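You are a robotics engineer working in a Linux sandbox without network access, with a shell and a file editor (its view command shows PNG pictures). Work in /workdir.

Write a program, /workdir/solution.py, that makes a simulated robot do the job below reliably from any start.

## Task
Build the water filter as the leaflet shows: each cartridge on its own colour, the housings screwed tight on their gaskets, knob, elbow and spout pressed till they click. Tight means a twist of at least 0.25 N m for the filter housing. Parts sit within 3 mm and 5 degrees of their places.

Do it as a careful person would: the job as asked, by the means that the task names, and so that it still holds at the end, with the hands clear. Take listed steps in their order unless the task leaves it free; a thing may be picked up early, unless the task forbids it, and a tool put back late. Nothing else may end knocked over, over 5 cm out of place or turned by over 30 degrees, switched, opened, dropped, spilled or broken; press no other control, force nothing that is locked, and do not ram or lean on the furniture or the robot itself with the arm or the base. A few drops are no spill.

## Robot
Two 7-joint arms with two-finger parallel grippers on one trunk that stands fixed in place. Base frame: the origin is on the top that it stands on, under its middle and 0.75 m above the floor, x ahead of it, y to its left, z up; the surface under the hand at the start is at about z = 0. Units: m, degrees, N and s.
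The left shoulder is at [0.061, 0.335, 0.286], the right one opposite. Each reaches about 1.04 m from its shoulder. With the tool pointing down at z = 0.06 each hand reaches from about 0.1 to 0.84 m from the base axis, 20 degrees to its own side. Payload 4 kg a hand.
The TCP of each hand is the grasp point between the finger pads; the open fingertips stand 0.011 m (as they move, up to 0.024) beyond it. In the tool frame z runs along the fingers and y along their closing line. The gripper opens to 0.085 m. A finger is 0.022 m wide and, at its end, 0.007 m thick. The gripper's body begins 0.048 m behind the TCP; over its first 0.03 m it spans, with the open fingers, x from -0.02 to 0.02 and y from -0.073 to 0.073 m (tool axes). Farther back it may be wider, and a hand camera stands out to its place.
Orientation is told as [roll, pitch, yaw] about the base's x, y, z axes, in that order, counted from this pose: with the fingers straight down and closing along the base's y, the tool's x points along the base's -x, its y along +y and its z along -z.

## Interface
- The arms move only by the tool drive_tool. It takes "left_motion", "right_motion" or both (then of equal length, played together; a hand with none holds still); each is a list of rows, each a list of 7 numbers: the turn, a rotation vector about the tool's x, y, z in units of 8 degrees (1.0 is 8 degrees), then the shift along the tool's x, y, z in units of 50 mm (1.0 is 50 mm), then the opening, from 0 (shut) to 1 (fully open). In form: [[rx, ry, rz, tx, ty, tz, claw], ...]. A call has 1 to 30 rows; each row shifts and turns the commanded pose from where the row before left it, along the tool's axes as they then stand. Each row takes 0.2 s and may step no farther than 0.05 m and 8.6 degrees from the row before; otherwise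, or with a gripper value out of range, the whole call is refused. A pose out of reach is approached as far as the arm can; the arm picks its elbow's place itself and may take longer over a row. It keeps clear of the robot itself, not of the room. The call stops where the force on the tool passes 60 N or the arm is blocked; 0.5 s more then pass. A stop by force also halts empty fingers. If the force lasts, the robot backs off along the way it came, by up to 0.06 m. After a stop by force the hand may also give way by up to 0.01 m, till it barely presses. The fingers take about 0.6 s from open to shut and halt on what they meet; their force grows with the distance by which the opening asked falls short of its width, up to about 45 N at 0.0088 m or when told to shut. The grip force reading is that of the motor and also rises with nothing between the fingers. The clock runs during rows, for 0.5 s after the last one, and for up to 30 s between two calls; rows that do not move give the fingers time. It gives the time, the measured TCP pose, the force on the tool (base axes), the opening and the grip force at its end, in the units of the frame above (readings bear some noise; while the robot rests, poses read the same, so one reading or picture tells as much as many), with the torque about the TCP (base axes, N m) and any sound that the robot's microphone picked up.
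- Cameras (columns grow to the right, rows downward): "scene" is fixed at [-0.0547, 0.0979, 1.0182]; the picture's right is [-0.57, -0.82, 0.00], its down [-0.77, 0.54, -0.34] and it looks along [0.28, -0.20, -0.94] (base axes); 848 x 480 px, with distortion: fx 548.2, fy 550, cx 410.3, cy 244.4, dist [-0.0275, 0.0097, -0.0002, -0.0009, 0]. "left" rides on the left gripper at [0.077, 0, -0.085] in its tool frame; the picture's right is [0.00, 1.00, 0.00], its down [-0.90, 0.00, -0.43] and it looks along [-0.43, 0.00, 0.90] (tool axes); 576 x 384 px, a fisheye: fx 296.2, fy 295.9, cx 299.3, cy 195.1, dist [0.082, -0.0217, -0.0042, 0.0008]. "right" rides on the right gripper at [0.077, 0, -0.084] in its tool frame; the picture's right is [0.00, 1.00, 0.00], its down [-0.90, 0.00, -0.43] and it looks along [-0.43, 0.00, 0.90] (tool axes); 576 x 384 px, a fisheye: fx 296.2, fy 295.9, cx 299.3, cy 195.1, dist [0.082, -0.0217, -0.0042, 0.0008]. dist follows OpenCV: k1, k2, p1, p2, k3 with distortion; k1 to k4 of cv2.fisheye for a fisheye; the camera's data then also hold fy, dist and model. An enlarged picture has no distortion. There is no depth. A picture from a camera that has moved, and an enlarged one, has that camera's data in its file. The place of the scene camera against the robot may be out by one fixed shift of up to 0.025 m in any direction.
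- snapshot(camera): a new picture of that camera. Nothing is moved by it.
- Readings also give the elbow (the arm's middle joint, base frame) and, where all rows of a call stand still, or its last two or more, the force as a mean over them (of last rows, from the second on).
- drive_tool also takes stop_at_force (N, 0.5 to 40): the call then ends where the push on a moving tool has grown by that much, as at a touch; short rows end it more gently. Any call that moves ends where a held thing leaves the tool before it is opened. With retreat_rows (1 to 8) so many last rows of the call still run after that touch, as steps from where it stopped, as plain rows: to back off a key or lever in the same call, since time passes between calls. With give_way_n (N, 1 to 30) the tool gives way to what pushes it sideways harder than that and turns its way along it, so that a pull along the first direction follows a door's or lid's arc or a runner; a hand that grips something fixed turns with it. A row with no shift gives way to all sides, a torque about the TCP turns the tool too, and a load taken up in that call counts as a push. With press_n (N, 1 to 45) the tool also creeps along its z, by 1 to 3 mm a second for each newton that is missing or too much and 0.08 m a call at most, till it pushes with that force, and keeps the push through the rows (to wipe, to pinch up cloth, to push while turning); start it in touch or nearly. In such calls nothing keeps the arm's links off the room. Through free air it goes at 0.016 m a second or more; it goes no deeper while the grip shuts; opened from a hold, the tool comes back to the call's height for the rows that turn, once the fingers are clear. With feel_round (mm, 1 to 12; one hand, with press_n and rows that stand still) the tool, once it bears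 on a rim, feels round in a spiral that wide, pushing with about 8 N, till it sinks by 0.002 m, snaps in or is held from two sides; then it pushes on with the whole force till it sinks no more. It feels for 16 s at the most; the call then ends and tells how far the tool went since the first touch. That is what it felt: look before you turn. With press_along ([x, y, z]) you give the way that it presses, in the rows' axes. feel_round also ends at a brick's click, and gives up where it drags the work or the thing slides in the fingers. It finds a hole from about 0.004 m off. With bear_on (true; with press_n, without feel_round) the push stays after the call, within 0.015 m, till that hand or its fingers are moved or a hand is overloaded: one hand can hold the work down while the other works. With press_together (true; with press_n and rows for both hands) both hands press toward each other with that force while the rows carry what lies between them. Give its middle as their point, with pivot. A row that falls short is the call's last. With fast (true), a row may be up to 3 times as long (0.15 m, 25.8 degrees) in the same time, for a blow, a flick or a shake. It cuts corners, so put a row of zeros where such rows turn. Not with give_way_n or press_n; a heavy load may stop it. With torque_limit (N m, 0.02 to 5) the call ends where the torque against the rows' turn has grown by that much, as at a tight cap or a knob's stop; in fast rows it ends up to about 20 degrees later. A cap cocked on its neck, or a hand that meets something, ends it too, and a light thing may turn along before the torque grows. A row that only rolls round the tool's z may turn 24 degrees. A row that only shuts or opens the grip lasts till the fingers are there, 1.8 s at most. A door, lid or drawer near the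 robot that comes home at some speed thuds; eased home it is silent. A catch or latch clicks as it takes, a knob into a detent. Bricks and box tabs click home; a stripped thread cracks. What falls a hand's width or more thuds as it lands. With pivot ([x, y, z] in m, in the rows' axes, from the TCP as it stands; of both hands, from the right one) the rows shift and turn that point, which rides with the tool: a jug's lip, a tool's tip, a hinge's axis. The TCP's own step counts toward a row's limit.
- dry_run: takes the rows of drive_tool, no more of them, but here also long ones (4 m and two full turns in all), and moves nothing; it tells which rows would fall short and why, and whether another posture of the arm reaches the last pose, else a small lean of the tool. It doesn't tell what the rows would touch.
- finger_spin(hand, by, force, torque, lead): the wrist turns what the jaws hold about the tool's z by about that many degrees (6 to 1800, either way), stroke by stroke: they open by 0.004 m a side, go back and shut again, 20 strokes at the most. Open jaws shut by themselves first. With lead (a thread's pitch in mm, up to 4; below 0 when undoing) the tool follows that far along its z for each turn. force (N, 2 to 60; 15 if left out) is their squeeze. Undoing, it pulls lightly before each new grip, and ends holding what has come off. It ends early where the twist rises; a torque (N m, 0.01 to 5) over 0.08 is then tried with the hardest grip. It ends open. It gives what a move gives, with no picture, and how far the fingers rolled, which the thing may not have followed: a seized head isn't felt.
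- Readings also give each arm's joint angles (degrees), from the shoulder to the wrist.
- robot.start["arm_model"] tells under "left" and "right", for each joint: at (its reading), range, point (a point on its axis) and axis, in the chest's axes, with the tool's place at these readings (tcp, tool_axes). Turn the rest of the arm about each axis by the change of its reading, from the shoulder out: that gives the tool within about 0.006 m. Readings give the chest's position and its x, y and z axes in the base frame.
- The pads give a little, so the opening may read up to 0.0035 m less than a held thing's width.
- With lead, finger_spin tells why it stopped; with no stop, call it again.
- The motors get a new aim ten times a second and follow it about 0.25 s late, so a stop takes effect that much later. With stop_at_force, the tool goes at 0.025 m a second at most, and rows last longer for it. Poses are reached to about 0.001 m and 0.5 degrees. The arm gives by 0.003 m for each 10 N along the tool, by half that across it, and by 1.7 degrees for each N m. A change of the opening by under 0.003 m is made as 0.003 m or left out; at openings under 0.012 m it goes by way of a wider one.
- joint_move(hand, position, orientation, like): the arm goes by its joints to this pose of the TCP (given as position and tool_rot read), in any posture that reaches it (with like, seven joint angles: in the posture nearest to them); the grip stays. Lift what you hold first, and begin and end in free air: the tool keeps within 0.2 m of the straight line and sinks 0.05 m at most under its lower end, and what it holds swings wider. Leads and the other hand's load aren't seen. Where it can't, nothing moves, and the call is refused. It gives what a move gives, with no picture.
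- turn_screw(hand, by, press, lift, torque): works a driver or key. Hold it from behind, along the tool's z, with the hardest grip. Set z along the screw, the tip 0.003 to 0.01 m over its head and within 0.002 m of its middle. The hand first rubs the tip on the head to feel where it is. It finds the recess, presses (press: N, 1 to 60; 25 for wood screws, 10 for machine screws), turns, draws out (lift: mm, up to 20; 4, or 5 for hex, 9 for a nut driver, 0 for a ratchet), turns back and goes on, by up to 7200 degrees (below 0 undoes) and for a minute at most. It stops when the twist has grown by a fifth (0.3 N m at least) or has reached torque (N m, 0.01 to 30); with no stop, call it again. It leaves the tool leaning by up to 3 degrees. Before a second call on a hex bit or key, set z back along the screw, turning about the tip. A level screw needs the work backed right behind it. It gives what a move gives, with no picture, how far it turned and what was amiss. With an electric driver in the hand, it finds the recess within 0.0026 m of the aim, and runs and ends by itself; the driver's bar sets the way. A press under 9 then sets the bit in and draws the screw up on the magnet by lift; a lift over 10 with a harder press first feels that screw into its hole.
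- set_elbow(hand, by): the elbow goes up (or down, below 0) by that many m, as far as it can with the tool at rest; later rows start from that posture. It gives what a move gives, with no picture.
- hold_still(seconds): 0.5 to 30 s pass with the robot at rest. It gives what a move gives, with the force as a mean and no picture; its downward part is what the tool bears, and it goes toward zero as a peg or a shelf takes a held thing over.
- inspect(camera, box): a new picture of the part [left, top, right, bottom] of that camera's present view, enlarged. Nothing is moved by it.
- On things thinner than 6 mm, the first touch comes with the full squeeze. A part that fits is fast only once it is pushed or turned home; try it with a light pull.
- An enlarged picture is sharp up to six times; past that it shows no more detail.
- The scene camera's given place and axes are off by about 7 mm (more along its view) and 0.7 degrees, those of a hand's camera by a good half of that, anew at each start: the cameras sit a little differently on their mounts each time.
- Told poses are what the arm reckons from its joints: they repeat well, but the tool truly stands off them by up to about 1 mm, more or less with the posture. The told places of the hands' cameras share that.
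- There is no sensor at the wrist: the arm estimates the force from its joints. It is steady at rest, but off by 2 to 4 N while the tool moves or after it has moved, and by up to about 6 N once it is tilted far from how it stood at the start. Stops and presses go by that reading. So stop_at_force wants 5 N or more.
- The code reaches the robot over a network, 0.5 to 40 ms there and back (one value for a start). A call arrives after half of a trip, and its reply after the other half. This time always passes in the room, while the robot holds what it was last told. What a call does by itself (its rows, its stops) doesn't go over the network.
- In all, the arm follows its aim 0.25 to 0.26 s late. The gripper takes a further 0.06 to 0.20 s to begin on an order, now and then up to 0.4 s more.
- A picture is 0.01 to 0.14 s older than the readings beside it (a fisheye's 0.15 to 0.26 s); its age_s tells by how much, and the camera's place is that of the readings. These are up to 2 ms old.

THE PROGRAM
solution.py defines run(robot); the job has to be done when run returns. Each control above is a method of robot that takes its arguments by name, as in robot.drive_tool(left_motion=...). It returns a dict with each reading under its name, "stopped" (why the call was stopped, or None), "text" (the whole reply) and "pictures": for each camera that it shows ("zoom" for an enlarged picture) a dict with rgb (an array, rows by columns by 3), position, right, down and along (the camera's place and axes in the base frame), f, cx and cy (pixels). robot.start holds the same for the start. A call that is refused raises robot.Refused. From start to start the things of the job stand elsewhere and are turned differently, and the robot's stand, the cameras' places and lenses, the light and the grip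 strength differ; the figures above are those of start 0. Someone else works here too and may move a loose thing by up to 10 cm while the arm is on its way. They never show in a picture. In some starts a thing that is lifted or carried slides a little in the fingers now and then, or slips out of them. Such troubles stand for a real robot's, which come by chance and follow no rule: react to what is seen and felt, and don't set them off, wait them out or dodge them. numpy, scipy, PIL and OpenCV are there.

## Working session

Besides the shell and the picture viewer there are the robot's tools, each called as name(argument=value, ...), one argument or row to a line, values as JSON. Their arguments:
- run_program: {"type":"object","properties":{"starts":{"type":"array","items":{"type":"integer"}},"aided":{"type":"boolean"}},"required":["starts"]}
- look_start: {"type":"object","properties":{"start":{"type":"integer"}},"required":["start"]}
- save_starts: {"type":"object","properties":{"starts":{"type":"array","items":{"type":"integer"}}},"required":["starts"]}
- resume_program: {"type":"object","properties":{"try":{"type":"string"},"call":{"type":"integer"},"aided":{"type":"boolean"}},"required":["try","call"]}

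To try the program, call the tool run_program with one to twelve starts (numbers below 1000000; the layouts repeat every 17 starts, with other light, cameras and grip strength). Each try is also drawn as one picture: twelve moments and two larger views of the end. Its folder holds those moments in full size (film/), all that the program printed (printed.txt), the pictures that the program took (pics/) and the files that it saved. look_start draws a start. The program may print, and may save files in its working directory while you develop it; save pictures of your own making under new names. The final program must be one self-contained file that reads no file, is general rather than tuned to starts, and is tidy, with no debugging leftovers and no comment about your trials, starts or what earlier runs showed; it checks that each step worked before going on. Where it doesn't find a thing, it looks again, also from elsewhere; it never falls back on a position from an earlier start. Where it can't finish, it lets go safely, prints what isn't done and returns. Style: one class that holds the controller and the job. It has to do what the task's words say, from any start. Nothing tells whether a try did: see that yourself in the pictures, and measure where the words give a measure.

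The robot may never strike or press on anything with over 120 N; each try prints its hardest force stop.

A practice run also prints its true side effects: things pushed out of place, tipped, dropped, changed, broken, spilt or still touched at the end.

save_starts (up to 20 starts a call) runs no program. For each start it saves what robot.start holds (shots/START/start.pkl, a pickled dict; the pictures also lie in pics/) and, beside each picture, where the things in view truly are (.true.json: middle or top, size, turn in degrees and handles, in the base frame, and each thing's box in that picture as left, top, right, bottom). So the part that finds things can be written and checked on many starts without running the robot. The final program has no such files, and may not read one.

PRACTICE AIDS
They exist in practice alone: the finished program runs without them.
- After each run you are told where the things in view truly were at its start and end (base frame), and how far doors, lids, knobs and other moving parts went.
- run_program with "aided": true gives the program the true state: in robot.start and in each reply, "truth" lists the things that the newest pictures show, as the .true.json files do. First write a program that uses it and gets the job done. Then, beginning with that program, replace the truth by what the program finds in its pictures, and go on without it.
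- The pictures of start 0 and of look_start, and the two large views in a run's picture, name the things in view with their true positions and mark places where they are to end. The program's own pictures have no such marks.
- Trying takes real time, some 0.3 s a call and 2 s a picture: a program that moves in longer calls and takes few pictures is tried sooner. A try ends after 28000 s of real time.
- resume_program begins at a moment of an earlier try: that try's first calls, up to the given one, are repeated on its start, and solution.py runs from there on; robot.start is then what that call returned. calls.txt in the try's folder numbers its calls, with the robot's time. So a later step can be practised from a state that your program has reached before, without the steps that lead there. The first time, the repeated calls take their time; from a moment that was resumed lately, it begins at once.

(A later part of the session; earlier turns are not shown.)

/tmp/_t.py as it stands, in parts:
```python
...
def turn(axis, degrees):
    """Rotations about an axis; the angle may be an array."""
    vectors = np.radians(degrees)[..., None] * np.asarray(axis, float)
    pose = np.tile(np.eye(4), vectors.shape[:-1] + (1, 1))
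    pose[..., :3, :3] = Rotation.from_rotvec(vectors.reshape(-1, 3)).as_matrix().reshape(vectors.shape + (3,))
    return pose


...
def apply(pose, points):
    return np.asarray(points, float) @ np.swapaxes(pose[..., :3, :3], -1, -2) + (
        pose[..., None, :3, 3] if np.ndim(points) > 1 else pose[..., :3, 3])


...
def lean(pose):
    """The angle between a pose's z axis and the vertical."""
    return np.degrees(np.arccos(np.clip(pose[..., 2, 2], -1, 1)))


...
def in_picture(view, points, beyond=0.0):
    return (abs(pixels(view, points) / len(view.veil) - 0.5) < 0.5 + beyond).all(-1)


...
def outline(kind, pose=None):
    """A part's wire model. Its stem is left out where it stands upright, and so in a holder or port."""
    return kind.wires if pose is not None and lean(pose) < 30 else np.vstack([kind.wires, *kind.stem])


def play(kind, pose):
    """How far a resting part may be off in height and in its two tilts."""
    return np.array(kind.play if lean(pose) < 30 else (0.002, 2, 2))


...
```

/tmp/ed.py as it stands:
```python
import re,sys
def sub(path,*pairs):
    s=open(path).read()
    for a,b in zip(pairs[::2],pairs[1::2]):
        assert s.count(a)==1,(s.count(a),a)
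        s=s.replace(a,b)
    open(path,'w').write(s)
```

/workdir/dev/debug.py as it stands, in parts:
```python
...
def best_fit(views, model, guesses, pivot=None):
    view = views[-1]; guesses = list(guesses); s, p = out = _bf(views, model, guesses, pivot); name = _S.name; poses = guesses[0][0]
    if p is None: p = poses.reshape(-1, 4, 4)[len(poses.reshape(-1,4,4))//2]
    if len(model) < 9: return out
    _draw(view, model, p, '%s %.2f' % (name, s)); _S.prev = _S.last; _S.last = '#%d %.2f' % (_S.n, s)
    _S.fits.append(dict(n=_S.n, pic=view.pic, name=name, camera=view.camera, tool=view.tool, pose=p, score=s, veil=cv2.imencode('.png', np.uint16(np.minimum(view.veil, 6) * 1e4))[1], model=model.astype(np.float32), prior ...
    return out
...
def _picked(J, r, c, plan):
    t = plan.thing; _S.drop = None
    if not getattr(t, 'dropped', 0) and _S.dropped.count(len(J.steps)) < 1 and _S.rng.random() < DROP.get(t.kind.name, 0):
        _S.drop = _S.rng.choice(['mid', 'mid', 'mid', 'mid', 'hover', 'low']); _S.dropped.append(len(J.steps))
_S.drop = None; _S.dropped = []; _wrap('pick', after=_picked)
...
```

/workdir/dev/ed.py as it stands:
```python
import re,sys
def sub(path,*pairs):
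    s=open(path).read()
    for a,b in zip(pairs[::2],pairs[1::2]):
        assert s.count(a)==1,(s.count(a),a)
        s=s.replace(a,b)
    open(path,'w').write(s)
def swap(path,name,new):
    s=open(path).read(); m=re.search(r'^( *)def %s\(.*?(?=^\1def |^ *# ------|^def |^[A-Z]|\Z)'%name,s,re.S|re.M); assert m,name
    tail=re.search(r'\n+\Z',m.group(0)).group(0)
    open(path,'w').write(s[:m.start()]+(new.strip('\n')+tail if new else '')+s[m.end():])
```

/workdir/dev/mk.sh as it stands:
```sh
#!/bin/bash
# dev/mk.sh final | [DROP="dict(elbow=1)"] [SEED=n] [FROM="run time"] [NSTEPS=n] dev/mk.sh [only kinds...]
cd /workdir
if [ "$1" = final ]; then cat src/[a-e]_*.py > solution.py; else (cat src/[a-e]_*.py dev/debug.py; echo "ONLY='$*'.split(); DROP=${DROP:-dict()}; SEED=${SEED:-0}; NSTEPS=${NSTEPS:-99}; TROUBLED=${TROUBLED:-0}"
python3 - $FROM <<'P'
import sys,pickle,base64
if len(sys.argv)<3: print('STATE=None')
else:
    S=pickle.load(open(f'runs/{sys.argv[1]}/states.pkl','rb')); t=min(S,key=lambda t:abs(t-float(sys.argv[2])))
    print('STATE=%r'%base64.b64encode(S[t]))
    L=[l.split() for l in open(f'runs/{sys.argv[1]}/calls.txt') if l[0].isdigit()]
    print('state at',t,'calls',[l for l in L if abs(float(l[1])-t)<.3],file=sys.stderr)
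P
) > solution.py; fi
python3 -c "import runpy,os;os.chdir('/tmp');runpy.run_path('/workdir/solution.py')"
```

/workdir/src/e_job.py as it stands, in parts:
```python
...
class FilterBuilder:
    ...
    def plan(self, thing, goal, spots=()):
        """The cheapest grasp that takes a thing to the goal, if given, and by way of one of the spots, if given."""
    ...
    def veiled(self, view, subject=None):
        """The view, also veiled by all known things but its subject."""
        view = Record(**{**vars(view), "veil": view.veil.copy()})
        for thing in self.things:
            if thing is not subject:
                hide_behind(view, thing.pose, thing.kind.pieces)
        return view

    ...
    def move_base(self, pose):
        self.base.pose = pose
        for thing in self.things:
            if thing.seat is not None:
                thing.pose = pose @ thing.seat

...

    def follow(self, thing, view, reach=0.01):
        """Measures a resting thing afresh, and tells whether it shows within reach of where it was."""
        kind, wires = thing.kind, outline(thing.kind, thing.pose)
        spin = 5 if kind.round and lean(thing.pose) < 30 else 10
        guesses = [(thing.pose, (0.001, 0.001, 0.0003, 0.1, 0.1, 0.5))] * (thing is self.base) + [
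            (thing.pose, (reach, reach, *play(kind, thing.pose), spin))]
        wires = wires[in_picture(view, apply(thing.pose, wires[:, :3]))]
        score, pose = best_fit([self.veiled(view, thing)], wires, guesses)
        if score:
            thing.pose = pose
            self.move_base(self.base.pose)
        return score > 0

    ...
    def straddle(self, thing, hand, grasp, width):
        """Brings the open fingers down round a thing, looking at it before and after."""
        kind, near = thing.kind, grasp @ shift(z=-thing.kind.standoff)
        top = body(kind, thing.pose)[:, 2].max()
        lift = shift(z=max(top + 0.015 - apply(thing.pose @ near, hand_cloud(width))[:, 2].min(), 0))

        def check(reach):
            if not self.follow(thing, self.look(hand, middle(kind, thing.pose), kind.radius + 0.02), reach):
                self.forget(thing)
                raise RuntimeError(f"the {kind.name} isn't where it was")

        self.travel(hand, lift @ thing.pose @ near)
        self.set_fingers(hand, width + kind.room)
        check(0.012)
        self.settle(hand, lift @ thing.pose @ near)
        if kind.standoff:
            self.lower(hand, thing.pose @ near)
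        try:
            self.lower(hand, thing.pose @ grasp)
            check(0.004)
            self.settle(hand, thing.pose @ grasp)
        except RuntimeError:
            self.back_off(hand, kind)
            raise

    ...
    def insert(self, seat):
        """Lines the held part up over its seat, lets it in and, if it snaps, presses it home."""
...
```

```bash
cd /workdir; cat > /tmp/e10.py <<'E'
import sys; sys.path.insert(0,'/workdir/dev')
from ed import *
swap('src/e_job.py','follow','''    def follow(self, thing, view, reach=0.01, known=False):
        """Measures a resting thing afresh, and tells whether it shows within reach of where it was.

        If its place is well known, a fit near there goes first.
        """
        kind, wires = thing.kind, outline(thing.kind, thing.pose)
        spin = 5 if kind.round and lean(thing.pose) < 30 else 10
        guesses = [(thing.pose, (reach, reach, *play(kind, thing.pose), spin))]
        if thing is self.base:
            guesses.insert(0, (thing.pose, (0.001, 0.001, 0.0003, 0.1, 0.1, 0.5)))
        elif known:
            guesses = [(thing.pose, (0.003, 0.003, *play(kind, thing.pose), 1)),
                       (thing.pose, (reach, reach, *play(kind, thing.pose), 1))]
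        wires = wires[in_picture(view, apply(thing.pose, wires[:, :3]))]
        score, pose = best_fit([self.veiled(view, thing)], wires, guesses)
        if score:
            thing.pose = pose
            self.move_base(self.base.pose)
        return score > 0
''')
E
grep -n "self.follow(" src/e_job.py; grep -h -A1 "follow \(housing\|gasket\|knob\|cartridge\|elbow\|spout\)" runs/026_*/log.txt | grep "follow" | awk '{print $3,$5,$8,$9,$10,$11,$12}' | awk 'NR%2==0' | sort | awk '{k[$1]++; if(k[$1]<=9) print}'
```

```text
392:            if view and self.base and self.follow(self.base, view, 0.02):
481:        self.follow(self.base, view, 0.018)
507:            if not self.follow(thing, self.look(hand, middle(kind, thing.pose), kind.radius + 0.02), reach):
567:            if self.follow(self.holder_at(thing.origin), self.look(hand, waist[:3, 3], 0.04), 0.006):
590:        if holder and self.follow(holder, view):
629:            if not self.follow(self.base, view) and due:
cartridge 0.65 (-0.1 0.3 0.3|0.1 0.1 0.0)
cartridge 0.65 (1.2 -0.5 2.0|-0.0 -0.0 0.0)
cartridge 0.68 (0.2 0.1 0.5|-0.0 -0.0 -0.0)
cartridge 0.68 (0.4 -1.0 3.5|-0.1 0.0 0.0)
cartridge 0.69 (3.4 2.0 1.3|0.1 -0.0 0.0)
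cartridge 0.70 (0.1 0.4 0.4|0.0 0.0 0.0)
cartridge 0.70 (0.5 0.3 0.6|-0.0 0.1 0.0)
cartridge 0.70 (0.8 -0.3 2.0|-0.1 -0.0 0.0)
cartridge 0.71 (-0.0 0.0 0.3|-0.0 0.0 0.0)
elbow 0.55 (-0.5 0.2 -0.0|-0.1 0.0 -1.5)
elbow 0.61 (-0.1 0.7 -0.0|0.0 -0.1 -0.9)
elbow 0.61 (0.2 0.4 -0.0|-0.2 0.0 0.0)
elbow 0.63 (-0.0 0.2 -0.0|-0.1 0.1 0.2)
elbow 0.70 (0.4 0.0 -0.0|-0.0 0.0 1.1)
elbow 0.72 (-0.1 0.3 -0.0|0.2 -0.2 -0.9)
gasket 0.37 (0.3 1.3 0.6|0.2 -0.2 -0.0)
gasket 0.43 (0.1 0.7 0.1|0.1 -0.2 -0.0)
gasket 0.46 (0.2 1.9 0.8|-0.3 0.0 -0.0)
gasket 0.56 (-0.1 0.2 0.1|-0.2 0.1 -0.0)
gasket 0.61 (0.0 -0.3 0.1|-0.0 0.1 0.0)
gasket 0.65 (-0.1 0.2 0.0|0.1 0.2 0.0)
gasket 0.65 (-0.8 -0.2 1.0|-0.2 0.1 -0.0)
gasket 0.65 (0.0 -0.0 0.1|0.1 -0.1 0.0)
gasket 0.67 (-0.5 0.6 0.7|-0.1 -0.2 -0.0)
housing 0.00 (0.0 0.0 0.0|0.0 0.0 0.0)
housing 0.00 (0.0 0.0 0.0|0.0 0.0 0.0)
housing 0.39 (-0.4 0.7 -1.8|-0.5 -0.1 -0.4)
housing 0.41 (-0.6 0.0 -0.3|-0.4 0.2 0.7)
housing 0.42 (-0.5 1.2 0.4|0.7 0.0 -0.4)
housing 0.42 (0.0 -0.1 0.6|-0.1 0.1 -0.0)
housing 0.42 (0.0 0.3 -0.1|0.0 -0.0 0.1)
housing 0.42 (0.1 -0.1 0.3|-0.0 -0.0 0.2)
housing 0.42 (0.4 -0.4 0.1|-0.2 -0.5 0.2)
knob 0.58 (0.3 -0.0 0.5|0.1 0.0 -0.0)
knob 0.69 (-0.3 1.3 0.6|0.1 -0.0 0.0)
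knob 0.73 (-0.4 -0.2 -0.5|0.0 -0.0 0.0)
knob 0.75 (-0.3 0.0 0.1|0.1 -0.1 -0.0)
knob 0.76 (-0.1 0.3 0.1|0.1 0.0 -0.0)
knob 0.76 (-1.2 -1.3 0.4|0.1 0.0 0.0)
spout 0.35 (0.7 0.0 0.2|-0.1 -0.4 2.8)
spout 0.41 (0.9 0.3 0.2|0.1 -0.1 2.2)
spout 0.43 (0.0 -0.6 0.1|-0.1 -0.2 0.9)
spout 0.47 (-0.8 0.1 0.1|-0.0 0.1 -1.4)
spout 0.47 (-8.4 1.2 0.1|0.0 0.1 -0.1)
```

```bash
cd /workdir; cat > /tmp/e10.py <<'E'
import sys; sys.path.insert(0,'/workdir/dev')
from ed import *
sub('src/e_job.py','def follow(self, thing, view, reach=0.01):','def follow(self, thing, view, reach=0.01, spin=10):')
sub('src/e_job.py','''        spin = 5 if kind.round and lean(thing.pose) < 30 else 10
''','''        spin = 1 if kind.round and lean(thing.pose) < 30 else spin
''')
sub('src/e_job.py','def check(reach):','def check(*leeway):')
sub('src/e_job.py','kind.radius + 0.02), reach):','kind.radius + 0.02), *leeway):')
sub('src/e_job.py','check(0.012)','check(0.012, 10)')
sub('src/e_job.py','check(0.004)','check(0.004, 1)')
sub('dev/debug.py',"    t = plan.thing; _S.drop = None\n","    t = plan.thing; _S.drop = None\n    if SKEW and not t.kind.round: t.grip = t.grip @ turn(Z, SKEW)\n")
sub('dev/mk.sh','TROUBLED=${TROUBLED:-0}"','TROUBLED=${TROUBLED:-0}; SKEW=${SKEW:-0}"')
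E
python3 /tmp/e10.py; SKEW=14 FROM="028_start59 1382.5" dev/mk.sh
```

```text
state at 1382.5 calls [['669', '1382.5', 's', 'hold_still'], ['670', '1382.5', 's', 'inspect']]
```

resume_program(
  try="028_start59",
  call=670,
)

```text
start 59: the program ran to its end; ended at 1936 s after 289 calls; force stops 0; side effects: none; picture: runs/031_start59/film.png
truly, at the start (base frame, m): water filter base middle [0.309, -0.192, 0.028], turned -93.0 degrees; housing gasket middle [0.294, 0.02, 0.014], turned 3.0 degrees; sediment cartridge middle [0.19, 0.099, 0.047], turned 3.0 degrees; housing gasket middle [0.29, 0.104, 0.014], turned 3.0 degrees; carbon cartridge middle [0.185, 0.183, 0.047], turned 3.0 degrees; housing gasket middle [0.285, 0.188, 0.014], turned 3.0 degrees; mineral cartridge middle [0.194, 0.015, 0.047], turned 3.0 degrees; filter housing middle [0.203, -0.414, 0.054], turned -179.0 degrees; filter housing middle [0.014, -0.427, 0.028], turned -25.0 degrees; filter housing middle [0.089, -0.644, 0.028], turned 95.0 degrees; swivel spout middle [0.307, -0.581, 0.073], turned -179.0 degrees; inlet elbow middle [0.306, -0.483, 0.023], turned -179.0 degrees; tap knob middle [0.305, -0.409, 0.015], turned -179.0 degrees; water filter leaflet middle [0.519, -0.128, 0.133], turned -91.0 degrees; filter housing tray middle [0.256, -0.5, 0.011], turned -179.0 degrees; filter cartridge tray middle [0.248, 0.102, 0.006], turned 3.0 degrees
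truly, at the end (base frame, m): water filter base middle [0.31, -0.177, 0.028], turned -82.0 degrees; sediment cartridge middle [0.27, -0.093, 0.073], turned 14.0 degrees; housing gasket middle [0.281, -0.182, 0.032], turned -23.0 degrees; carbon cartridge middle [0.281, -0.181, 0.073], turned 33.0 degrees; housing gasket middle [0.293, -0.268, 0.032], turned -173.0 degrees; mineral cartridge middle [0.294, -0.268, 0.073], turned 28.0 degrees; filter housing middle [0.282, -0.181, 0.083], turned -56.0 degrees; filter housing middle [0.294, -0.268, 0.083], turned 41.0 degrees; filter housing middle [0.27, -0.093, 0.083], turned 125.0 degrees; swivel spout middle [0.368, -0.403, 0.008], turned -97.0 degrees; inlet elbow middle [0.345, -0.061, 0.049], turned -83.0 degrees; tap knob middle [0.357, -0.215, 0.053], turned -137.0 degrees
truly, parts that move: spray bottle trigger turns from 0 (shut) to 20 (open) degrees: -0 at the start, -0 to -0 on the way, -0 at the end
spout: the spout doesn't sit right
spout: the spout doesn't sit right
spout: stopped in row 6 (left hand): the arm was blocked; the commanded pose is now the measured one
spout: the spout doesn't show on its seat
spout: there is no way to bring it to its seat
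spout: there is no way to bring it to its seat
spout: there is no way to bring it to its seat
spout: there is no way to bring it to its seat
spout: there is no way to bring it to its seat
spout: there is no way to bring it to its seat
spout: there is no way to bring it to its seat
spout: there is no way to bring it to its seat
spout: there is no way to bring it to its seat
spout: there is no way to bring it to its seat
spout: there is no way to bring it to its seat
spout: there is no way to bring it to its seat
Stopped, as the spout couldn't be fitted. Not done: spout
```

```bash
cd /workdir; awk '$1>1405' runs/031_start59/log.txt | cut -c1-200
```

```text
1405.3       . d r 3 [292.8, -559.1, 99.5] F [1.8, 2.0, -0.6] T 0.0 w 0.0088 q [-4, -25] 
1405.3   draw_out
1406.2       . d r 2 [292.4, -554.4, 99.5] F [1.5, 0.7, -0.8] T 0.0 w 0.0088 q [-5, -16] 8 
1408.8       . d r 10 [291.7, -554.6, 145.0] F [1.3, 0.5, -0.8] T 0.01 w 0.0088 q [-3, -37] 20 
1409.8    follow holder #3 0.47 True d (-1.4 0.3 0.1|0.0 0.1 -0.0)
1409.8   insert
1411.5       . d r 3 [291.3, -553.5, 199.9] F [2.1, 0.2, -1.3] T 0.0 w 0.0088 q [0, -57] 
1414.3       . j r 0 [338.0, -317.6, 199.9] F [1.8, -0.4, -1.4] T 0.2 w 0.0088 q [-1, -42] 
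1415.0       . d r 1 [338.6, -318.1, 176.0] F [2.7, -0.2, -1.9] T 0.3 w 0.0088 q [-2, -39] 
1416.0    load #4 0.41 True d (0.4 -0.3 -0.5|0.1 0.4 -0.1)
1416.0    follow base #5 0.72 True d (0.5 0.1 -0.0|0.0 -0.0 0.1)
1418.8       . d r 1 [338.3, -317.8, 175.8] F [2.5, -0.1, -2.3] T 0.41 w 0.0088 q [-2, -39] 
1418.8       . settled (-0.0 0.5 -0.3|-0.1 0.2 0.3)
1420.3       . d r 5 [339.6, -317.9, 151.5] F [1.6, 0.0, -1.7] T 0.35 w 0.0088 q [0, -32] 8 
1421.4    load #6 0.41 True d (0.1 0.1 -0.1|0.0 0.1 -0.0)
1421.4    follow base #7 0.77 True d (0.3 0.2 0.0|0.0 -0.0 -0.0)
1421.4       . settled (-0.3 -0.4 -0.1|0.0 0.1 -0.3)
1429.4       . d r 28 [339.5, -317.5, 126.5] F [1.5, -0.1, -0.5] T 0.14 w 0.0088 q [0, -27] 7 row 28 (right hand): touch
1430.3       . d r 2 [339.6, -317.6, 126.3] F [1.2, -0.2, 4.9] T 0.14 w 0.0088 q [0, -27] 
1431.2       . d r 2 [339.7, -317.7, 126.2] F [1.2, -0.1, 7.8] T 0.16 w 0.0088 q [0, -27] 
1432.2       . d r 2 [339.3, -316.7, 125.1] F [0.4, 0.7, 10.4] T 0.1 w 0.0088 q [-1, -26]  heard: snap
1432.9       . d r 1 [339.3, -316.7, 125.1] F [0.4, 0.4, 1.7] T 0.11 w 0.0088 q [-1, -26] 
1432.9    press clicked
1434.6       . d r 3 [339.2, -316.7, 125.1] F [1.6, -0.6, -1.7] T 0.09 w 0.0236 q [-1, -26] 
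1436.2       . d r 5 [334.5, -338.4, 152.2] F [1.7, 0.6, -1.4] T 0.12 w 0.0236 q [2, -31] 
1437.9       . d r 6 [333.9, -337.5, 217.8] F [1.9, 1.6, -3.0] T 0.24 w 0.0236 q [4, -42] 
1438.9    follow base #8 0.74 True d (-0.1 -0.4 -0.0|0.0 -0.0 -0.0)
1438.9    examine #9 0.45 (-0.6 0.5 29.3|0.1 -0.5 -14.4) lean 0.5 True
1438.9   swivel
1441.3       . d r 1 [333.8, -337.4, 240.2] F [2.0, 0.5, -2.4] T 0.26 w 0.0236 q [4, -45] 
1444.8       . j r 0 [-0.4, -629.3, 379.9] F [2.9, -0.2, -0.5] T 0.03 w 0.0236 q [22, 1] 
1448.5       . j l 0 [340.8, 213.8, 302.3] F [-0.8, -0.6, 0.6] T -0.09 w 0.0852 q [-14, 60] 
1452.2       . j l 0 [332.1, -297.0, 210.4] F [-0.2, 0.3, 1.0] T -0.01 w 0.0852 q [-2, 116] 
1453.7       . d l 3 [332.2, -297.0, 210.6] F [-0.3, 0.1, 1.0] T -0.02 w 0.0228 q [-2, 116] 
1454.7    follow spout #10 0.33 True d (-0.0 -3.6 0.0|-0.1 0.0 -2.1)
1456.0       . d l 1 [332.9, -298.4, 211.6] F [-0.9, -0.5, 1.4] T -0.01 w 0.0228 q [-3, 118] 
1456.8       . d l 1 [331.6, -299.0, 210.1] F [-0.8, -0.9, 1.9] T 0.0 w 0.0228 q [-3, 118] 
1457.5       . d l 1 [332.7, -298.3, 211.1] F [-1.1, -1.2, 1.9] T -0.03 w 0.0228 q [-3, 118] 
1457.5       . settled (-0.1 0.6 -0.2|0.1 -0.1 0.1)
1460.2       . d l 11 [333.1, -299.0, 161.2] F [-1.3, -1.6, 3.2] T -0.01 w 0.0228 q [-3, 116] 8 
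1462.3       . d l 8 [342.4, -302.1, 127.3] F [-0.6, -1.5, 2.3] T 0.04 w 0.0228 q [-3, 116] 8 
1463.4    follow spout #11 0.30 True d (-1.2 0.6 0.1|0.0 -0.0 0.1)
1464.7       . d l 1 [341.3, -302.0, 127.9] F [-0.4, -2.0, 1.8] T 0.09 w 0.0228 q [-3, 116] 
1464.7       . settled (0.2 -0.3 -0.2|0.0 -0.1 0.2)
1466.2       . d l 3 [341.4, -301.7, 128.0] F [-0.4, -0.9, 2.1] T 0.05 w 0.0088 q [-3, 115] 
1467.7       . d l 3 [341.0, -302.2, 128.1] F [-0.9, -2.3, 1.7] T -0.05 w 0.0088 q [1, 102] 
1469.1       . d l 3 [341.2, -302.7, 127.3] F [-1.5, -0.8, 1.0] T 0.05 w 0.0236 q [1, 101] 
1470.6       . d l 5 [329.8, -301.8, 160.5] F [-0.2, -1.8, 0.0] T 0.01 w 0.0236 q [2, 102] 
1472.3       . d l 6 [330.5, -301.8, 225.6] F [-0.2, -0.8, 0.5] T -0.19 w 0.0236 q [2, 105] 
1473.3    follow base #12 0.84 True d (0.7 -1.4 0.0|-0.0 -0.0 -0.1)
1473.3    examine #13 0.33 (-0.0 -1.0 33.3|0.5 -0.3 -25.3) lean 0.5 True
1473.3 !! spout: the spout doesn't sit right
1473.3   find_base
1475.1       . d l 1 [330.4, -301.1, 239.8] F [-0.9, -0.7, 0.4] T -0.09 w 0.0236 q [2, 106] 
1481.2       . j l 0 [297.1, -179.3, 338.4] F [-1.3, -1.3, -0.8] T 0.01 w 0.0236 q [-1, 0] 
1482.7       . d l 3 [297.2, -179.4, 338.4] F [-1.3, -1.4, -0.8] T 0.01 w 0.0852 q [-1, 0] 
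1483.7    follow base #14 0.77 True d (0.3 0.4 0.1|0.0 -0.0 0.0)
1483.7   swivel
1489.1       . j l 0 [320.8, -240.9, 280.5] F [-0.7, -0.2, 1.0] T -0.02 w 0.0852 q [-2, 65] 
1493.1       . j l 0 [332.9, -297.7, 214.5] F [-0.9, -1.0, 0.7] T -0.07 w 0.0852 q [-2, 130] 
1494.6       . d l 3 [333.0, -297.7, 214.6] F [-0.8, -1.1, 0.6] T -0.06 w 0.0228 q [-2, 130] 
1495.6    follow spout #15 0.29 True d (1.0 4.4 -0.1|0.1 -0.1 10.8)
1497.3       . d l 2 [331.9, -299.4, 215.8] F [-0.4, -0.3, 0.9] T 0.0 w 0.0228 q [1, 120] 
1498.0       . d l 1 [332.4, -299.3, 214.6] F [-0.3, -0.3, 1.5] T -0.01 w 0.0228 q [0, 120] 
1498.0       . settled (-0.2 -0.0 0.4|0.1 -0.1 0.2)
1500.5       . d l 10 [332.6, -298.6, 164.2] F [-1.1, -0.9, 3.1] T 0.0 w 0.0228 q [0, 118] 8 
1502.5       . d l 7 [340.5, -302.1, 131.4] F [-0.3, -1.0, 2.6] T 0.0 w 0.0228 q [0, 118] 8 
1503.5    follow spout #16 0.28 True d (-0.5 -0.3 -0.3|-0.1 -0.1 -0.7)
1504.8       . d l 1 [341.0, -302.0, 131.4] F [-1.0, -1.0, 1.3] T 0.02 w 0.0228 q [0, 119] 
1504.8       . settled (-0.4 -0.3 -0.2|0.2 -0.2 0.2)
1506.3       . d l 3 [341.2, -301.6, 130.9] F [-0.8, -1.0, 1.3] T 0.03 w 0.0088 q [0, 119] 
1507.8       . d l 3 [340.9, -302.3, 130.9] F [-1.3, -1.6, 1.2] T -0.14 w 0.0088 q [4, 105] 
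1509.2       . d l 3 [341.1, -301.7, 130.7] F [-1.3, -0.8, 1.2] T -0.03 w 0.0236 q [4, 105] 
1511.0       . d l 6 [331.7, -300.8, 164.7] F [-0.1, -0.8, -0.8] T -0.11 w 0.0236 q [5, 106] 
1512.8       . d l 6 [330.9, -301.3, 229.6] F [-0.3, -1.5, 0.7] T -0.14 w 0.0236 q [4, 108] 
1513.8    follow base #17 0.82 True d (-0.6 -0.2 -0.0|-0.0 -0.0 0.0)
1513.8    examine #18 0.28 (-1.3 -5.1 35.4|-2.9 0.6 -14.7) lean 2.9 True
1513.8 !! spout: the spout doesn't sit right
1513.8   find_base
1515.6       . d l 1 [331.9, -300.9, 240.6] F [-0.6, -0.8, 0.7] T -0.12 w 0.0236 q [4, 108] 
1521.7       . j l 0 [296.7, -179.1, 338.6] F [-1.0, -1.6, -0.3] T -0.12 w 0.0236 q [0, 0] 
1523.3       . d l 3 [296.7, -179.2, 338.3] F [-0.9, -1.6, -0.2] T -0.13 w 0.0852 q [0, 0] 
1524.3    follow base #19 0.79 True d (0.2 0.7 0.1|0.0 0.0 -0.0)
1524.3   plan spout left cost 2.1 tilt 24 w 0.009 [ 0.3634 -0.3083  0.1038] lean 2 
1531.9       . j l 0 [325.5, -298.2, 217.1] F [-0.9, -0.6, 0.9] T -0.1 w 0.0852 q [-2, 111] 
1533.6       . d l 3 [325.5, -298.1, 217.0] F [-1.2, -0.9, 1.0] T -0.06 w 0.0228 q [-2, 111] 
1534.7    follow spout #20 0.38 True d (-0.5 1.2 0.1|-0.0 0.0 1.8)
1536.0       . d l 1 [325.2, -298.2, 217.1] F [-1.0, -0.5, 1.3] T -0.12 w 0.0228 q [-1, 109] 
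1536.0       . settled (-0.1 -0.0 0.0|-0.1 -0.0 -0.0)
1538.7       . d l 11 [325.0, -298.5, 166.5] F [-0.6, -0.9, 2.4] T 0.0 w 0.0228 q [-1, 106] 8 
1540.8       . d l 8 [339.2, -301.7, 134.1] F [-1.6, -1.2, 2.1] T 0.1 w 0.0228 q [-1, 106] 8 
1541.8    follow spout #21 0.25 True d (0.8 -0.2 0.0|-0.0 0.0 0.2)
1543.1       . d l 1 [339.9, -301.0, 134.2] F [-1.9, -1.5, 2.1] T 0.09 w 0.0228 q [-1, 106] 
1543.1       . settled (-0.1 0.6 -0.1|0.0 -0.0 0.1)
1544.6       . d l 3 [339.8, -301.4, 134.3] F [-2.1, -2.9, 1.8] T 0.05 w 0.0088 q [-1, 106] 
1546.4       . d l 6 [338.7, -298.8, 140.3] F [0.5, -6.4, -17.1] T 0.14 w 0.0088 q [-1, 106] 20 
1546.4   insert
1548.2       . d l 6 [336.4, -291.6, 155.4] F [0.8, -4.2, -13.8] T 0.01 w 0.0088 q [-4, 111] row 6 (left hand): the arm was blocked; the commanded pose is now the measured one
1548.2 !! spout: stopped in row 6 (left hand): the arm was blocked; the commanded pose is now the measured one
1548.2   insert
1550.9       . d l 5 [335.6, -292.2, 278.8] F [-1.6, -0.5, 1.4] T 0.06 w 0.0088 q [-5, 118]  heard: pop
1553.2       . j l 0 [340.0, -301.4, 279.8] F [-0.7, -0.8, 0.3] T -0.02 w 0.0088 q [-1, 113] 
1554.7       . d l 5 [340.0, -300.2, 179.0] F [-0.6, -1.0, 3.0] T -0.01 w 0.0088 q [0, 106] 
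1555.7    load #22 0.32 True d (-30.1 0.1 11.8|-0.6 -22.5 -0.6)
1555.7    follow base #23 0.00 False d (0.0 0.0 0.0|0.0 0.0 0.0)
1558.2       . d l 4 [347.5, -302.5, 182.8] F [-1.5, -0.2, -0.5] T 0.0 w 0.0088 q [-12, 125] 
1558.9       . d l 1 [347.4, -302.4, 181.6] F [-1.5, -0.3, -0.1] T 0.0 w 0.0088 q [-12, 125] 
1558.9       . settled (-0.0 0.0 0.5|-0.2 -0.1 0.2)
1560.5       . d l 5 [347.3, -303.1, 157.7] F [-1.6, 0.5, -0.5] T -0.11 w 0.0088 q [-12, 125] 8 
1561.5    load #24 0.38 True d (0.2 -0.0 -0.1|-0.0 0.2 -0.1)
1561.5    follow base #25 0.00 False d (0.0 0.0 0.0|0.0 0.0 0.0)
1563.5       . d l 1 [347.1, -302.2, 158.5] F [-1.5, 0.0, -1.3] T -0.12 w 0.0088 q [-12, 124] 
1564.2       . d l 1 [347.1, -301.9, 158.1] F [-1.2, -0.2, -0.7] T -0.07 w 0.0088 q [-12, 124] 
1564.2       . settled (0.2 0.4 -0.1|0.1 -0.2 0.0)
1570.2       . d l 28 [346.8, -302.7, 136.4] F [-0.8, -0.1, 1.3] T -0.09 w 0.0088 q [-12, 124] 7 row 27 (left hand): touch
1571.1       . d l 2 [347.3, -302.4, 136.4] F [-0.9, 0.8, 4.5] T -0.05 w 0.0088 q [-12, 124] 
1572.0       . d l 2 [347.3, -302.5, 136.4] F [-1.1, 1.1, 5.8] T -0.04 w 0.0088 q [-12, 124] 
1573.0       . d l 2 [347.3, -302.5, 136.4] F [-1.4, 1.7, 8.3] T -0.05 w 0.0088 q [-12, 124] 
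1573.9       . d l 2 [347.3, -302.7, 136.4] F [-1.7, 2.4, 10.6] T -0.05 w 0.0088 q [-12, 124] 
1574.9       . d l 2 [347.2, -302.6, 136.4] F [-1.6, 2.8, 13.2] T -0.03 w 0.0088 q [-12, 124] 
1575.8       . d l 2 [347.2, -302.8, 136.4] F [-2.0, 3.7, 15.0] T 0.0 w 0.0088 q [-12, 124] 
1576.8       . d l 2 [347.0, -302.6, 136.4] F [-1.7, 3.3, 15.9] T 0.0 w 0.0088 q [-12, 124] 
1577.7       . d l 2 [347.0, -302.7, 136.4] F [-1.7, 3.6, 18.6] T -0.06 w 0.0088 q [-12, 124] 
1578.6       . d l 2 [347.0, -302.8, 136.4] F [-1.9, 4.1, 21.1] T -0.06 w 0.0088 q [-12, 124] 
1579.5       . d l 2 [347.0, -302.9, 136.4] F [-2.2, 4.9, 23.6] T -0.05 w 0.0088 q [-12, 124] 
1580.5       . d l 2 [347.0, -303.0, 136.4] F [-2.5, 5.6, 25.8] T -0.07 w 0.0088 q [-12, 124] 
1581.4       . d l 2 [347.0, -303.1, 136.4] F [-2.7, 6.0, 27.3] T -0.07 w 0.0088 q [-12, 124] 
1582.3       . d l 2 [347.1, -303.2, 136.4] F [-3.0, 6.9, 29.6] T -0.06 w 0.0088 q [-12, 124] 
1583.3       . d l 2 [346.9, -303.3, 136.5] F [-3.3, 7.6, 32.0] T -0.06 w 0.0088 q [-12, 124] 
1584.2       . d l 2 [347.0, -303.5, 136.5] F [-3.5, 8.2, 34.2] T -0.08 w 0.0088 q [-12, 124] 
1585.1       . d l 2 [347.5, -303.7, 136.3] F [-3.4, 8.3, 36.1] T -0.07 w 0.0088 q [-12, 124] 
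1586.0       . d l 2 [347.2, -303.8, 136.3] F [-2.9, 8.5, 37.5] T -0.06 w 0.0088 q [-12, 124] 
1587.0       . d l 2 [347.5, -304.0, 136.2] F [-3.0, 9.1, 39.6] T -0.05 w 0.0088 q [-12, 124] 
1587.9       . d l 2 [348.0, -303.9, 136.0] F [-2.5, 8.6, 41.1] T -0.05 w 0.0088 q [-12, 124] 
1588.8       . d l 2 [348.2, -304.0, 135.8] F [-2.7, 8.6, 42.5] T -0.05 w 0.0088 q [-12, 124] 
1589.8       . d l 2 [349.3, -304.4, 135.3] F [-1.7, 8.4, 44.5] T -0.08 w 0.0088 q [-12, 124] 
1590.7       . d l 2 [349.8, -304.6, 135.0] F [-1.6, 8.5, 45.9] T -0.08 w 0.0088 q [-12, 124] 
1591.6       . d l 2 [350.2, -305.2, 133.9] F [-1.2, 9.0, 47.2] T -0.11 w 0.0088 q [-12, 124] 
1592.5       . d l 2 [351.1, -305.4, 132.4] F [-0.5, 8.1, 47.4] T -0.09 w 0.0088 q [-12, 124] 
1594.0       . d l 2 [351.2, -305.7, 131.6] F [-1.8, 0.1, 2.6] T -0.04 w 0.0088 q [-12, 124] row 2 (left hand): the arm was blocked; the commanded pose is now the measured one
1594.0    press None
1595.3       . d l 3 [351.3, -305.8, 131.6] F [-1.5, -0.5, 1.3] T -0.05 w 0.0224 q [-12, 124] 
1597.0       . d l 6 [347.8, -304.5, 166.7] F [-0.2, -2.1, -0.4] T -0.05 w 0.0224 q [-12, 124] 
1598.8       . d l 6 [348.3, -304.9, 231.1] F [-0.5, -1.4, -0.6] T -0.1 w 0.0224 q [-12, 126] 
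1599.8    follow base #26 0.60 True d (7.5 14.1 0.2|-0.0 -0.0 8.1)
1599.8    forget spout [ 0.3704 -0.3058  0.0995]
1599.8 !! spout: the spout doesn't show on its seat
1599.8   find_base
1604.6       . j l 0 [327.4, -251.9, 297.6] F [-0.6, -1.8, 0.8] T -0.09 w 0.0224 q [-5, 64] 
1608.5       . j l 0 [304.7, -164.1, 339.0] F [-1.2, -1.8, -0.8] T -0.03 w 0.0224 q [-1, 0] 
1610.2       . d l 3 [304.7, -164.2, 338.8] F [-1.2, -1.8, -0.8] T -0.03 w 0.0852 q [-1, 0] 
1611.2    follow base #28 0.67 True d (-0.1 0.4 0.0|-0.0 0.0 0.0)
1616.3       . j l 0 [460.2, 420.4, 420.4] F [-0.8, -1.5, -0.1] T 0.01 w 0.0852 q [1, 3] 
1620.8       . j r 0 [357.7, -304.9, 337.4] F [1.8, -1.1, -0.9] T -0.04 w 0.0236 q [-1, 0] 
1622.7       . d r 3 [357.9, -305.3, 337.4] F [1.8, -0.9, -1.1] T 0.01 w 0.0848 q [-1, 1] 
1623.8   found spout [ 0.3683 -0.3994  0.0116] lean 92 0.44  pic 21
1634.6       . j r 0 [371.9, -327.4, 182.9] F [3.3, -1.8, -0.9] T 0.11 w 0.0848 q [1, 0] 
1637.6       . j r 0 [341.8, -456.0, 180.5] F [2.5, 0.4, -1.4] T 0.16 w 0.0848 q [2, 0] 
1638.7    locate #29 0.35 True [ 0.3666 -0.4009  0.0049] lean 92 d (-1.7 -1.6 -6.7|-1.5 1.0 2.6)
1642.6       . j r 0 [288.7, -395.5, 338.1] F [2.7, -0.6, -0.7] T 0.19 w 0.0848 q [0, 0] 
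1643.6    bare spots [[0.45, -0.54, 0.0], [0.17, -0.27, 0.0], [0.24, -0.44, 0.0], [0.23, -0.54, 0.0]]
1643.6 !! spout: there is no way to bring it to its seat
1643.6   find_base
1650.7       . j r 0 [-0.3, -629.7, 380.1] F [3.8, -0.6, -1.8] T -0.02 w 0.0848 q [12, 2] 
1654.7       . j l 0 [303.6, -164.0, 337.9] F [-1.1, -0.6, 0.1] T 0.0 w 0.0852 q [-3, -1] 
1655.8    follow base #30 0.68 True d (0.2 -0.1 0.0|-0.0 0.0 -0.0)
1661.0       . j l 0 [460.1, 420.2, 420.0] F [-1.7, -1.9, -0.4] T 0.01 w 0.0852 q [2, 3] 
1665.1       . j r 0 [288.8, -394.5, 337.7] F [2.9, -2.1, -0.9] T -0.08 w 0.0848 q [0, 0] 
1668.6       . j r 0 [233.7, -569.5, 338.0] F [2.9, 0.0, -1.0] T -0.04 w 0.0848 q [2, -1] 
1672.6       . j r 0 [-0.5, -629.6, 379.8] F [2.2, -1.1, -1.6] T 0.04 w 0.0848 q [8, 1] 
1675.5       . j l 0 [268.6, 179.3, 338.6] F [-0.9, -1.5, 0.4] T -0.05 w 0.0852 q [-1, 1] 
1676.5    bare spots [[0.44, -0.58, 0.0], [0.23, -0.47, 0.0], [0.46, 0.19, 0.0], [0.41, 0.29, 0.0]]
1676.5 !! spout: there is no way to bring it to its seat
1676.5   find_base
1683.0       . j l 0 [304.3, -164.6, 338.5] F [-0.6, -0.6, -0.4] T 0.02 w 0.0852 q [-2, 0] 
1684.1    follow base #31 0.69 True d (-0.5 0.2 0.0|-0.0 0.0 -0.0)
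1689.3       . j l 0 [460.3, 419.9, 420.1] F [-1.0, -1.9, -0.2] T -0.02 w 0.0852 q [1, 3] 
1693.8       . j r 0 [289.2, -395.6, 338.0] F [2.4, -0.7, -1.0] T 0.08 w 0.0848 q [0, -1] 
1697.3       . j r 0 [234.0, -569.7, 337.9] F [2.9, -0.5, -1.5] T -0.1 w 0.0848 q [2, 0] 
1701.3       . j r 0 [-0.5, -629.8, 380.1] F [2.5, -0.3, -2.6] T 0.18 w 0.0848 q [12, 1] 
1704.2       . j l 0 [268.5, 179.0, 338.7] F [-0.7, -1.0, 0.0] T 0.08 w 0.0852 q [-1, 1] 
1705.2    bare spots [[0.45, -0.54, 0.0], [0.24, -0.52, 0.0], [0.46, 0.19, 0.0], [0.41, 0.29, 0.0]]
1705.2 !! spout: there is no way to bring it to its seat
1705.2   find_base
1710.4       . j l 0 [303.5, -164.1, 338.6] F [0.3, 0.8, -0.8] T -0.08 w 0.0852 q [-1, 0] 
1711.4    follow base #32 0.70 True d (0.6 -0.1 0.0|-0.0 0.0 -0.0)
1716.7       . j l 0 [459.9, 420.2, 419.8] F [-0.8, -2.4, -0.1] T -0.01 w 0.0852 q [2, 3] 
1720.7       . j r 0 [289.5, -395.2, 338.2] F [2.2, -1.3, -1.2] T 0.09 w 0.0848 q [0, 0] 
1721.8    bare spots [[0.45, -0.54, 0.0], [0.24, -0.44, 0.0], [0.18, -0.28, 0.0], [0.23, -0.54, 0.0]]
1721.8 !! spout: there is no way to bring it to its seat
1721.8   find_base
1728.7       . j r 0 [-0.4, -629.9, 380.1] F [3.6, -1.5, -1.7] T 0.02 w 0.0848 q [11, 1] 
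1732.8       . j l 0 [304.4, -164.0, 338.4] F [0.7, -0.4, 0.5] T 0.02 w 0.0852 q [-3, -1] 
1733.8    follow base #33 0.70 True d (0.1 -0.1 0.0|-0.0 0.0 0.1)
1739.0       . j l 0 [460.1, 420.4, 420.5] F [-1.9, -2.2, 0.2] T -0.07 w 0.0852 q [2, 3] 
1743.1       . j r 0 [289.1, -395.4, 337.8] F [2.3, -0.6, -0.9] T -0.04 w 0.0848 q [0, -1] 
1744.2    bare spots [[0.44, -0.57, 0.0], [0.17, -0.27, 0.0], [0.24, -0.44, 0.0], [0.23, -0.54, 0.0]]
1744.2 !! spout: there is no way to bring it to its seat
1744.2   find_base
1751.7       . j r 0 [-0.4, -630.4, 379.8] F [2.8, 1.4, -1.2] T 0.1 w 0.0848 q [12, 2] 
1755.8       . j l 0 [304.3, -163.9, 338.4] F [0.7, -0.5, -0.8] T 0.0 w 0.0852 q [-2, -1] 
1756.8    follow base #34 0.68 True d (-0.6 0.3 0.0|-0.0 0.0 -0.1)
1762.1       . j l 0 [460.3, 420.2, 420.2] F [-1.4, -2.2, -1.3] T -0.07 w 0.0852 q [2, 3] 
1766.2       . j r 0 [288.8, -394.9, 337.8] F [2.1, -1.8, -0.8] T 0.11 w 0.0848 q [0, 0] 
1769.8       . j r 0 [233.7, -570.2, 337.9] F [2.8, -0.8, -0.7] T -0.11 w 0.0848 q [2, -1] 
1773.8       . j r 0 [-0.4, -629.8, 379.9] F [3.9, -0.8, -1.9] T 0.02 w 0.0848 q [9, 2] 
1776.6       . j l 0 [268.4, 179.2, 338.2] F [-0.7, 0.0, 0.8] T 0.02 w 0.0852 q [-1, 1] 
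1777.7    bare spots [[0.45, -0.54, 0.0], [0.17, -0.26, 0.0], [0.24, -0.52, 0.0], [0.46, 0.19, 0.0], [0.41, 0.29, 0.0]]
1777.7 !! spout: there is no way to bring it to its seat
1777.7   find_base
1783.7       . j l 0 [303.5, -164.0, 338.0] F [-0.4, 0.3, 0.2] T 0.03 w 0.0852 q [-1, 0] 
1784.7    follow base #35 0.71 True d (0.3 -0.6 0.0|-0.0 0.0 0.0)
1790.0       . j l 0 [459.9, 419.9, 420.0] F [-0.4, -2.3, 0.3] T 0.0 w 0.0852 q [1, 3] 
1794.4       . j r 0 [289.2, -395.2, 337.4] F [2.0, -2.0, -1.3] T 0.06 w 0.0848 q [0, 0] 
1795.5    bare spots [[0.45, -0.54, 0.0], [0.17, -0.27, 0.0], [0.24, -0.44, 0.0], [0.23, -0.54, 0.0]]
1795.5 !! spout: there is no way to bring it to its seat
1795.5   find_base
1802.5       . j r 0 [-0.7, -629.8, 379.8] F [3.6, -1.4, -1.2] T 0.02 w 0.0848 q [11, 2] 
1806.8       . j l 0 [303.8, -164.5, 338.0] F [0.3, 0.3, 0.5] T -0.03 w 0.0852 q [-3, -1] 
1807.8    follow base #36 0.65 True d (-0.2 0.5 0.0|-0.0 0.0 0.0)
1813.2       . j l 0 [459.7, 420.0, 420.3] F [-0.6, -1.2, -0.9] T -0.02 w 0.0852 q [1, 3] 
1817.2       . j r 0 [288.8, -395.4, 337.7] F [2.0, -1.9, -1.1] T 0.04 w 0.0848 q [0, 0] 
1818.2    bare spots [[0.45, -0.54, 0.0], [0.17, -0.27, 0.0], [0.24, -0.44, 0.0], [0.23, -0.54, 0.0]]
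1818.2 !! spout: there is no way to bring it to its seat
1818.2   find_base
1825.4       . j r 0 [0.0, -629.9, 379.7] F [4.1, -0.8, -0.1] T 0.03 w 0.0848 q [12, 2] 
1829.5       . j l 0 [304.0, -163.9, 338.5] F [0.1, -1.4, -0.9] T -0.1 w 0.0852 q [-2, -1] 
1830.5    follow base #37 0.67 True d (0.1 -0.4 -0.0|-0.0 0.0 -0.0)
1835.8       . j l 0 [460.1, 420.1, 419.7] F [-0.6, -1.4, -0.3] T -0.06 w 0.0852 q [0, 3] 
1839.9       . j r 0 [288.6, -395.1, 337.6] F [2.4, -1.0, -0.7] T 0.07 w 0.0848 q [0, 0] 
1843.5       . j r 0 [234.3, -569.9, 337.9] F [3.8, -0.1, -0.3] T -0.26 w 0.0848 q [2, 0] 
1847.5       . j r 0 [-0.3, -629.9, 379.7] F [4.6, -0.3, -0.4] T 0.12 w 0.0848 q [11, 1] 
1850.4       . j l 0 [268.7, 178.2, 338.8] F [-0.9, -1.0, 1.1] T 0.01 w 0.0852 q [-1, 0] 
1851.4    bare spots [[0.45, -0.54, 0.0], [0.17, -0.26, 0.0], [0.24, -0.52, 0.0], [0.45, 0.2, 0.0], [0.4, 0.29, 0.0]]
1851.4 !! spout: there is no way to bring it to its seat
1851.4   find_base
1858.4       . j l 0 [303.6, -164.9, 338.1] F [-1.3, -1.1, -0.7] T -0.03 w 0.0852 q [-1, 0] 
1859.5    follow base #38 0.70 True d (-0.0 0.1 -0.0|-0.0 0.0 0.0)
1864.9       . j l 0 [459.9, 420.7, 419.9] F [-0.8, -2.1, -1.3] T -0.1 w 0.0852 q [1, 3] 
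1869.0       . j r 0 [289.1, -394.7, 337.8] F [3.0, -0.3, -0.8] T 0.05 w 0.0848 q [0, 0] 
1872.5       . j r 0 [234.3, -569.9, 338.0] F [2.3, 0.5, -1.1] T -0.11 w 0.0848 q [2, 0] 
1876.5       . j r 0 [-0.7, -629.8, 380.0] F [4.0, -0.1, -1.6] T 0.05 w 0.0848 q [8, 1] 
1879.4       . j l 0 [268.5, 178.9, 338.3] F [0.6, -0.6, 0.0] T 0.02 w 0.0852 q [-1, 1] 
1880.4    bare spots [[0.45, -0.54, 0.0], [0.24, -0.44, 0.0], [0.23, -0.54, 0.0], [0.46, 0.19, 0.0], [0.41, 0.29, 0.0]]
1880.4 !! spout: there is no way to bring it to its seat
1880.4   find_base
1887.4       . j l 0 [303.8, -164.4, 338.0] F [-0.8, 0.0, 0.4] T 0.01 w 0.0852 q [-2, -1] 
1888.4    follow base #39 0.70 True d (-0.1 0.2 0.0|-0.0 0.0 -0.0)
1894.0       . j l 0 [460.3, 420.5, 420.1] F [-1.9, -1.4, -1.9] T -0.1 w 0.0852 q [2, 3] 
1898.5       . j r 0 [289.0, -394.9, 337.5] F [2.0, -2.6, -1.8] T 0.24 w 0.0848 q [0, 0] 
1902.1       . j r 0 [233.9, -569.6, 337.8] F [3.6, 0.4, -0.6] T -0.11 w 0.0848 q [2, 0] 
1906.1       . j r 0 [-0.5, -629.8, 380.1] F [2.5, -0.7, -2.2] T 0.03 w 0.0848 q [11, 1] 
1909.0       . j l 0 [267.9, 178.4, 338.5] F [-1.3, 0.0, 0.4] T -0.1 w 0.0852 q [-1, 1] 
1910.0    bare spots [[0.45, -0.54, 0.0], [0.24, -0.44, 0.0], [0.23, -0.54, 0.0], [0.46, 0.19, 0.0], [0.41, 0.29, 0.0]]
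1910.0 !! spout: there is no way to bring it to its seat
1910.0   find_base
1917.2       . j l 0 [304.4, -164.1, 338.2] F [-2.1, 0.5, -1.1] T -0.04 w 0.0852 q [-2, -1] 
1918.2    follow base #40 0.74 True d (0.1 0.0 0.0|-0.0 0.0 0.0)
1923.8       . j l 0 [460.4, 420.4, 420.1] F [-2.4, -1.8, -0.1] T -0.01 w 0.0852 q [1, 3] 
1927.8       . j r 0 [289.1, -395.2, 337.6] F [2.4, -1.7, -2.0] T 0.18 w 0.0848 q [0, -1] 
1928.9    bare spots [[0.45, -0.54, 0.0], [0.17, -0.27, 0.0], [0.24, -0.44, 0.0], [0.23, -0.54, 0.0]]
1928.9 !! spout: there is no way to bring it to its seat
1928.9 !! Stopped, as the spout couldn't be fitted. Not done: spout
1936.2       . j r 0 [-0.2, -629.3, 379.8] F [2.6, -1.3, -2.0] T 0.17 w 0.0848 q [9, 2] 
1936.2 END cpu 89
```

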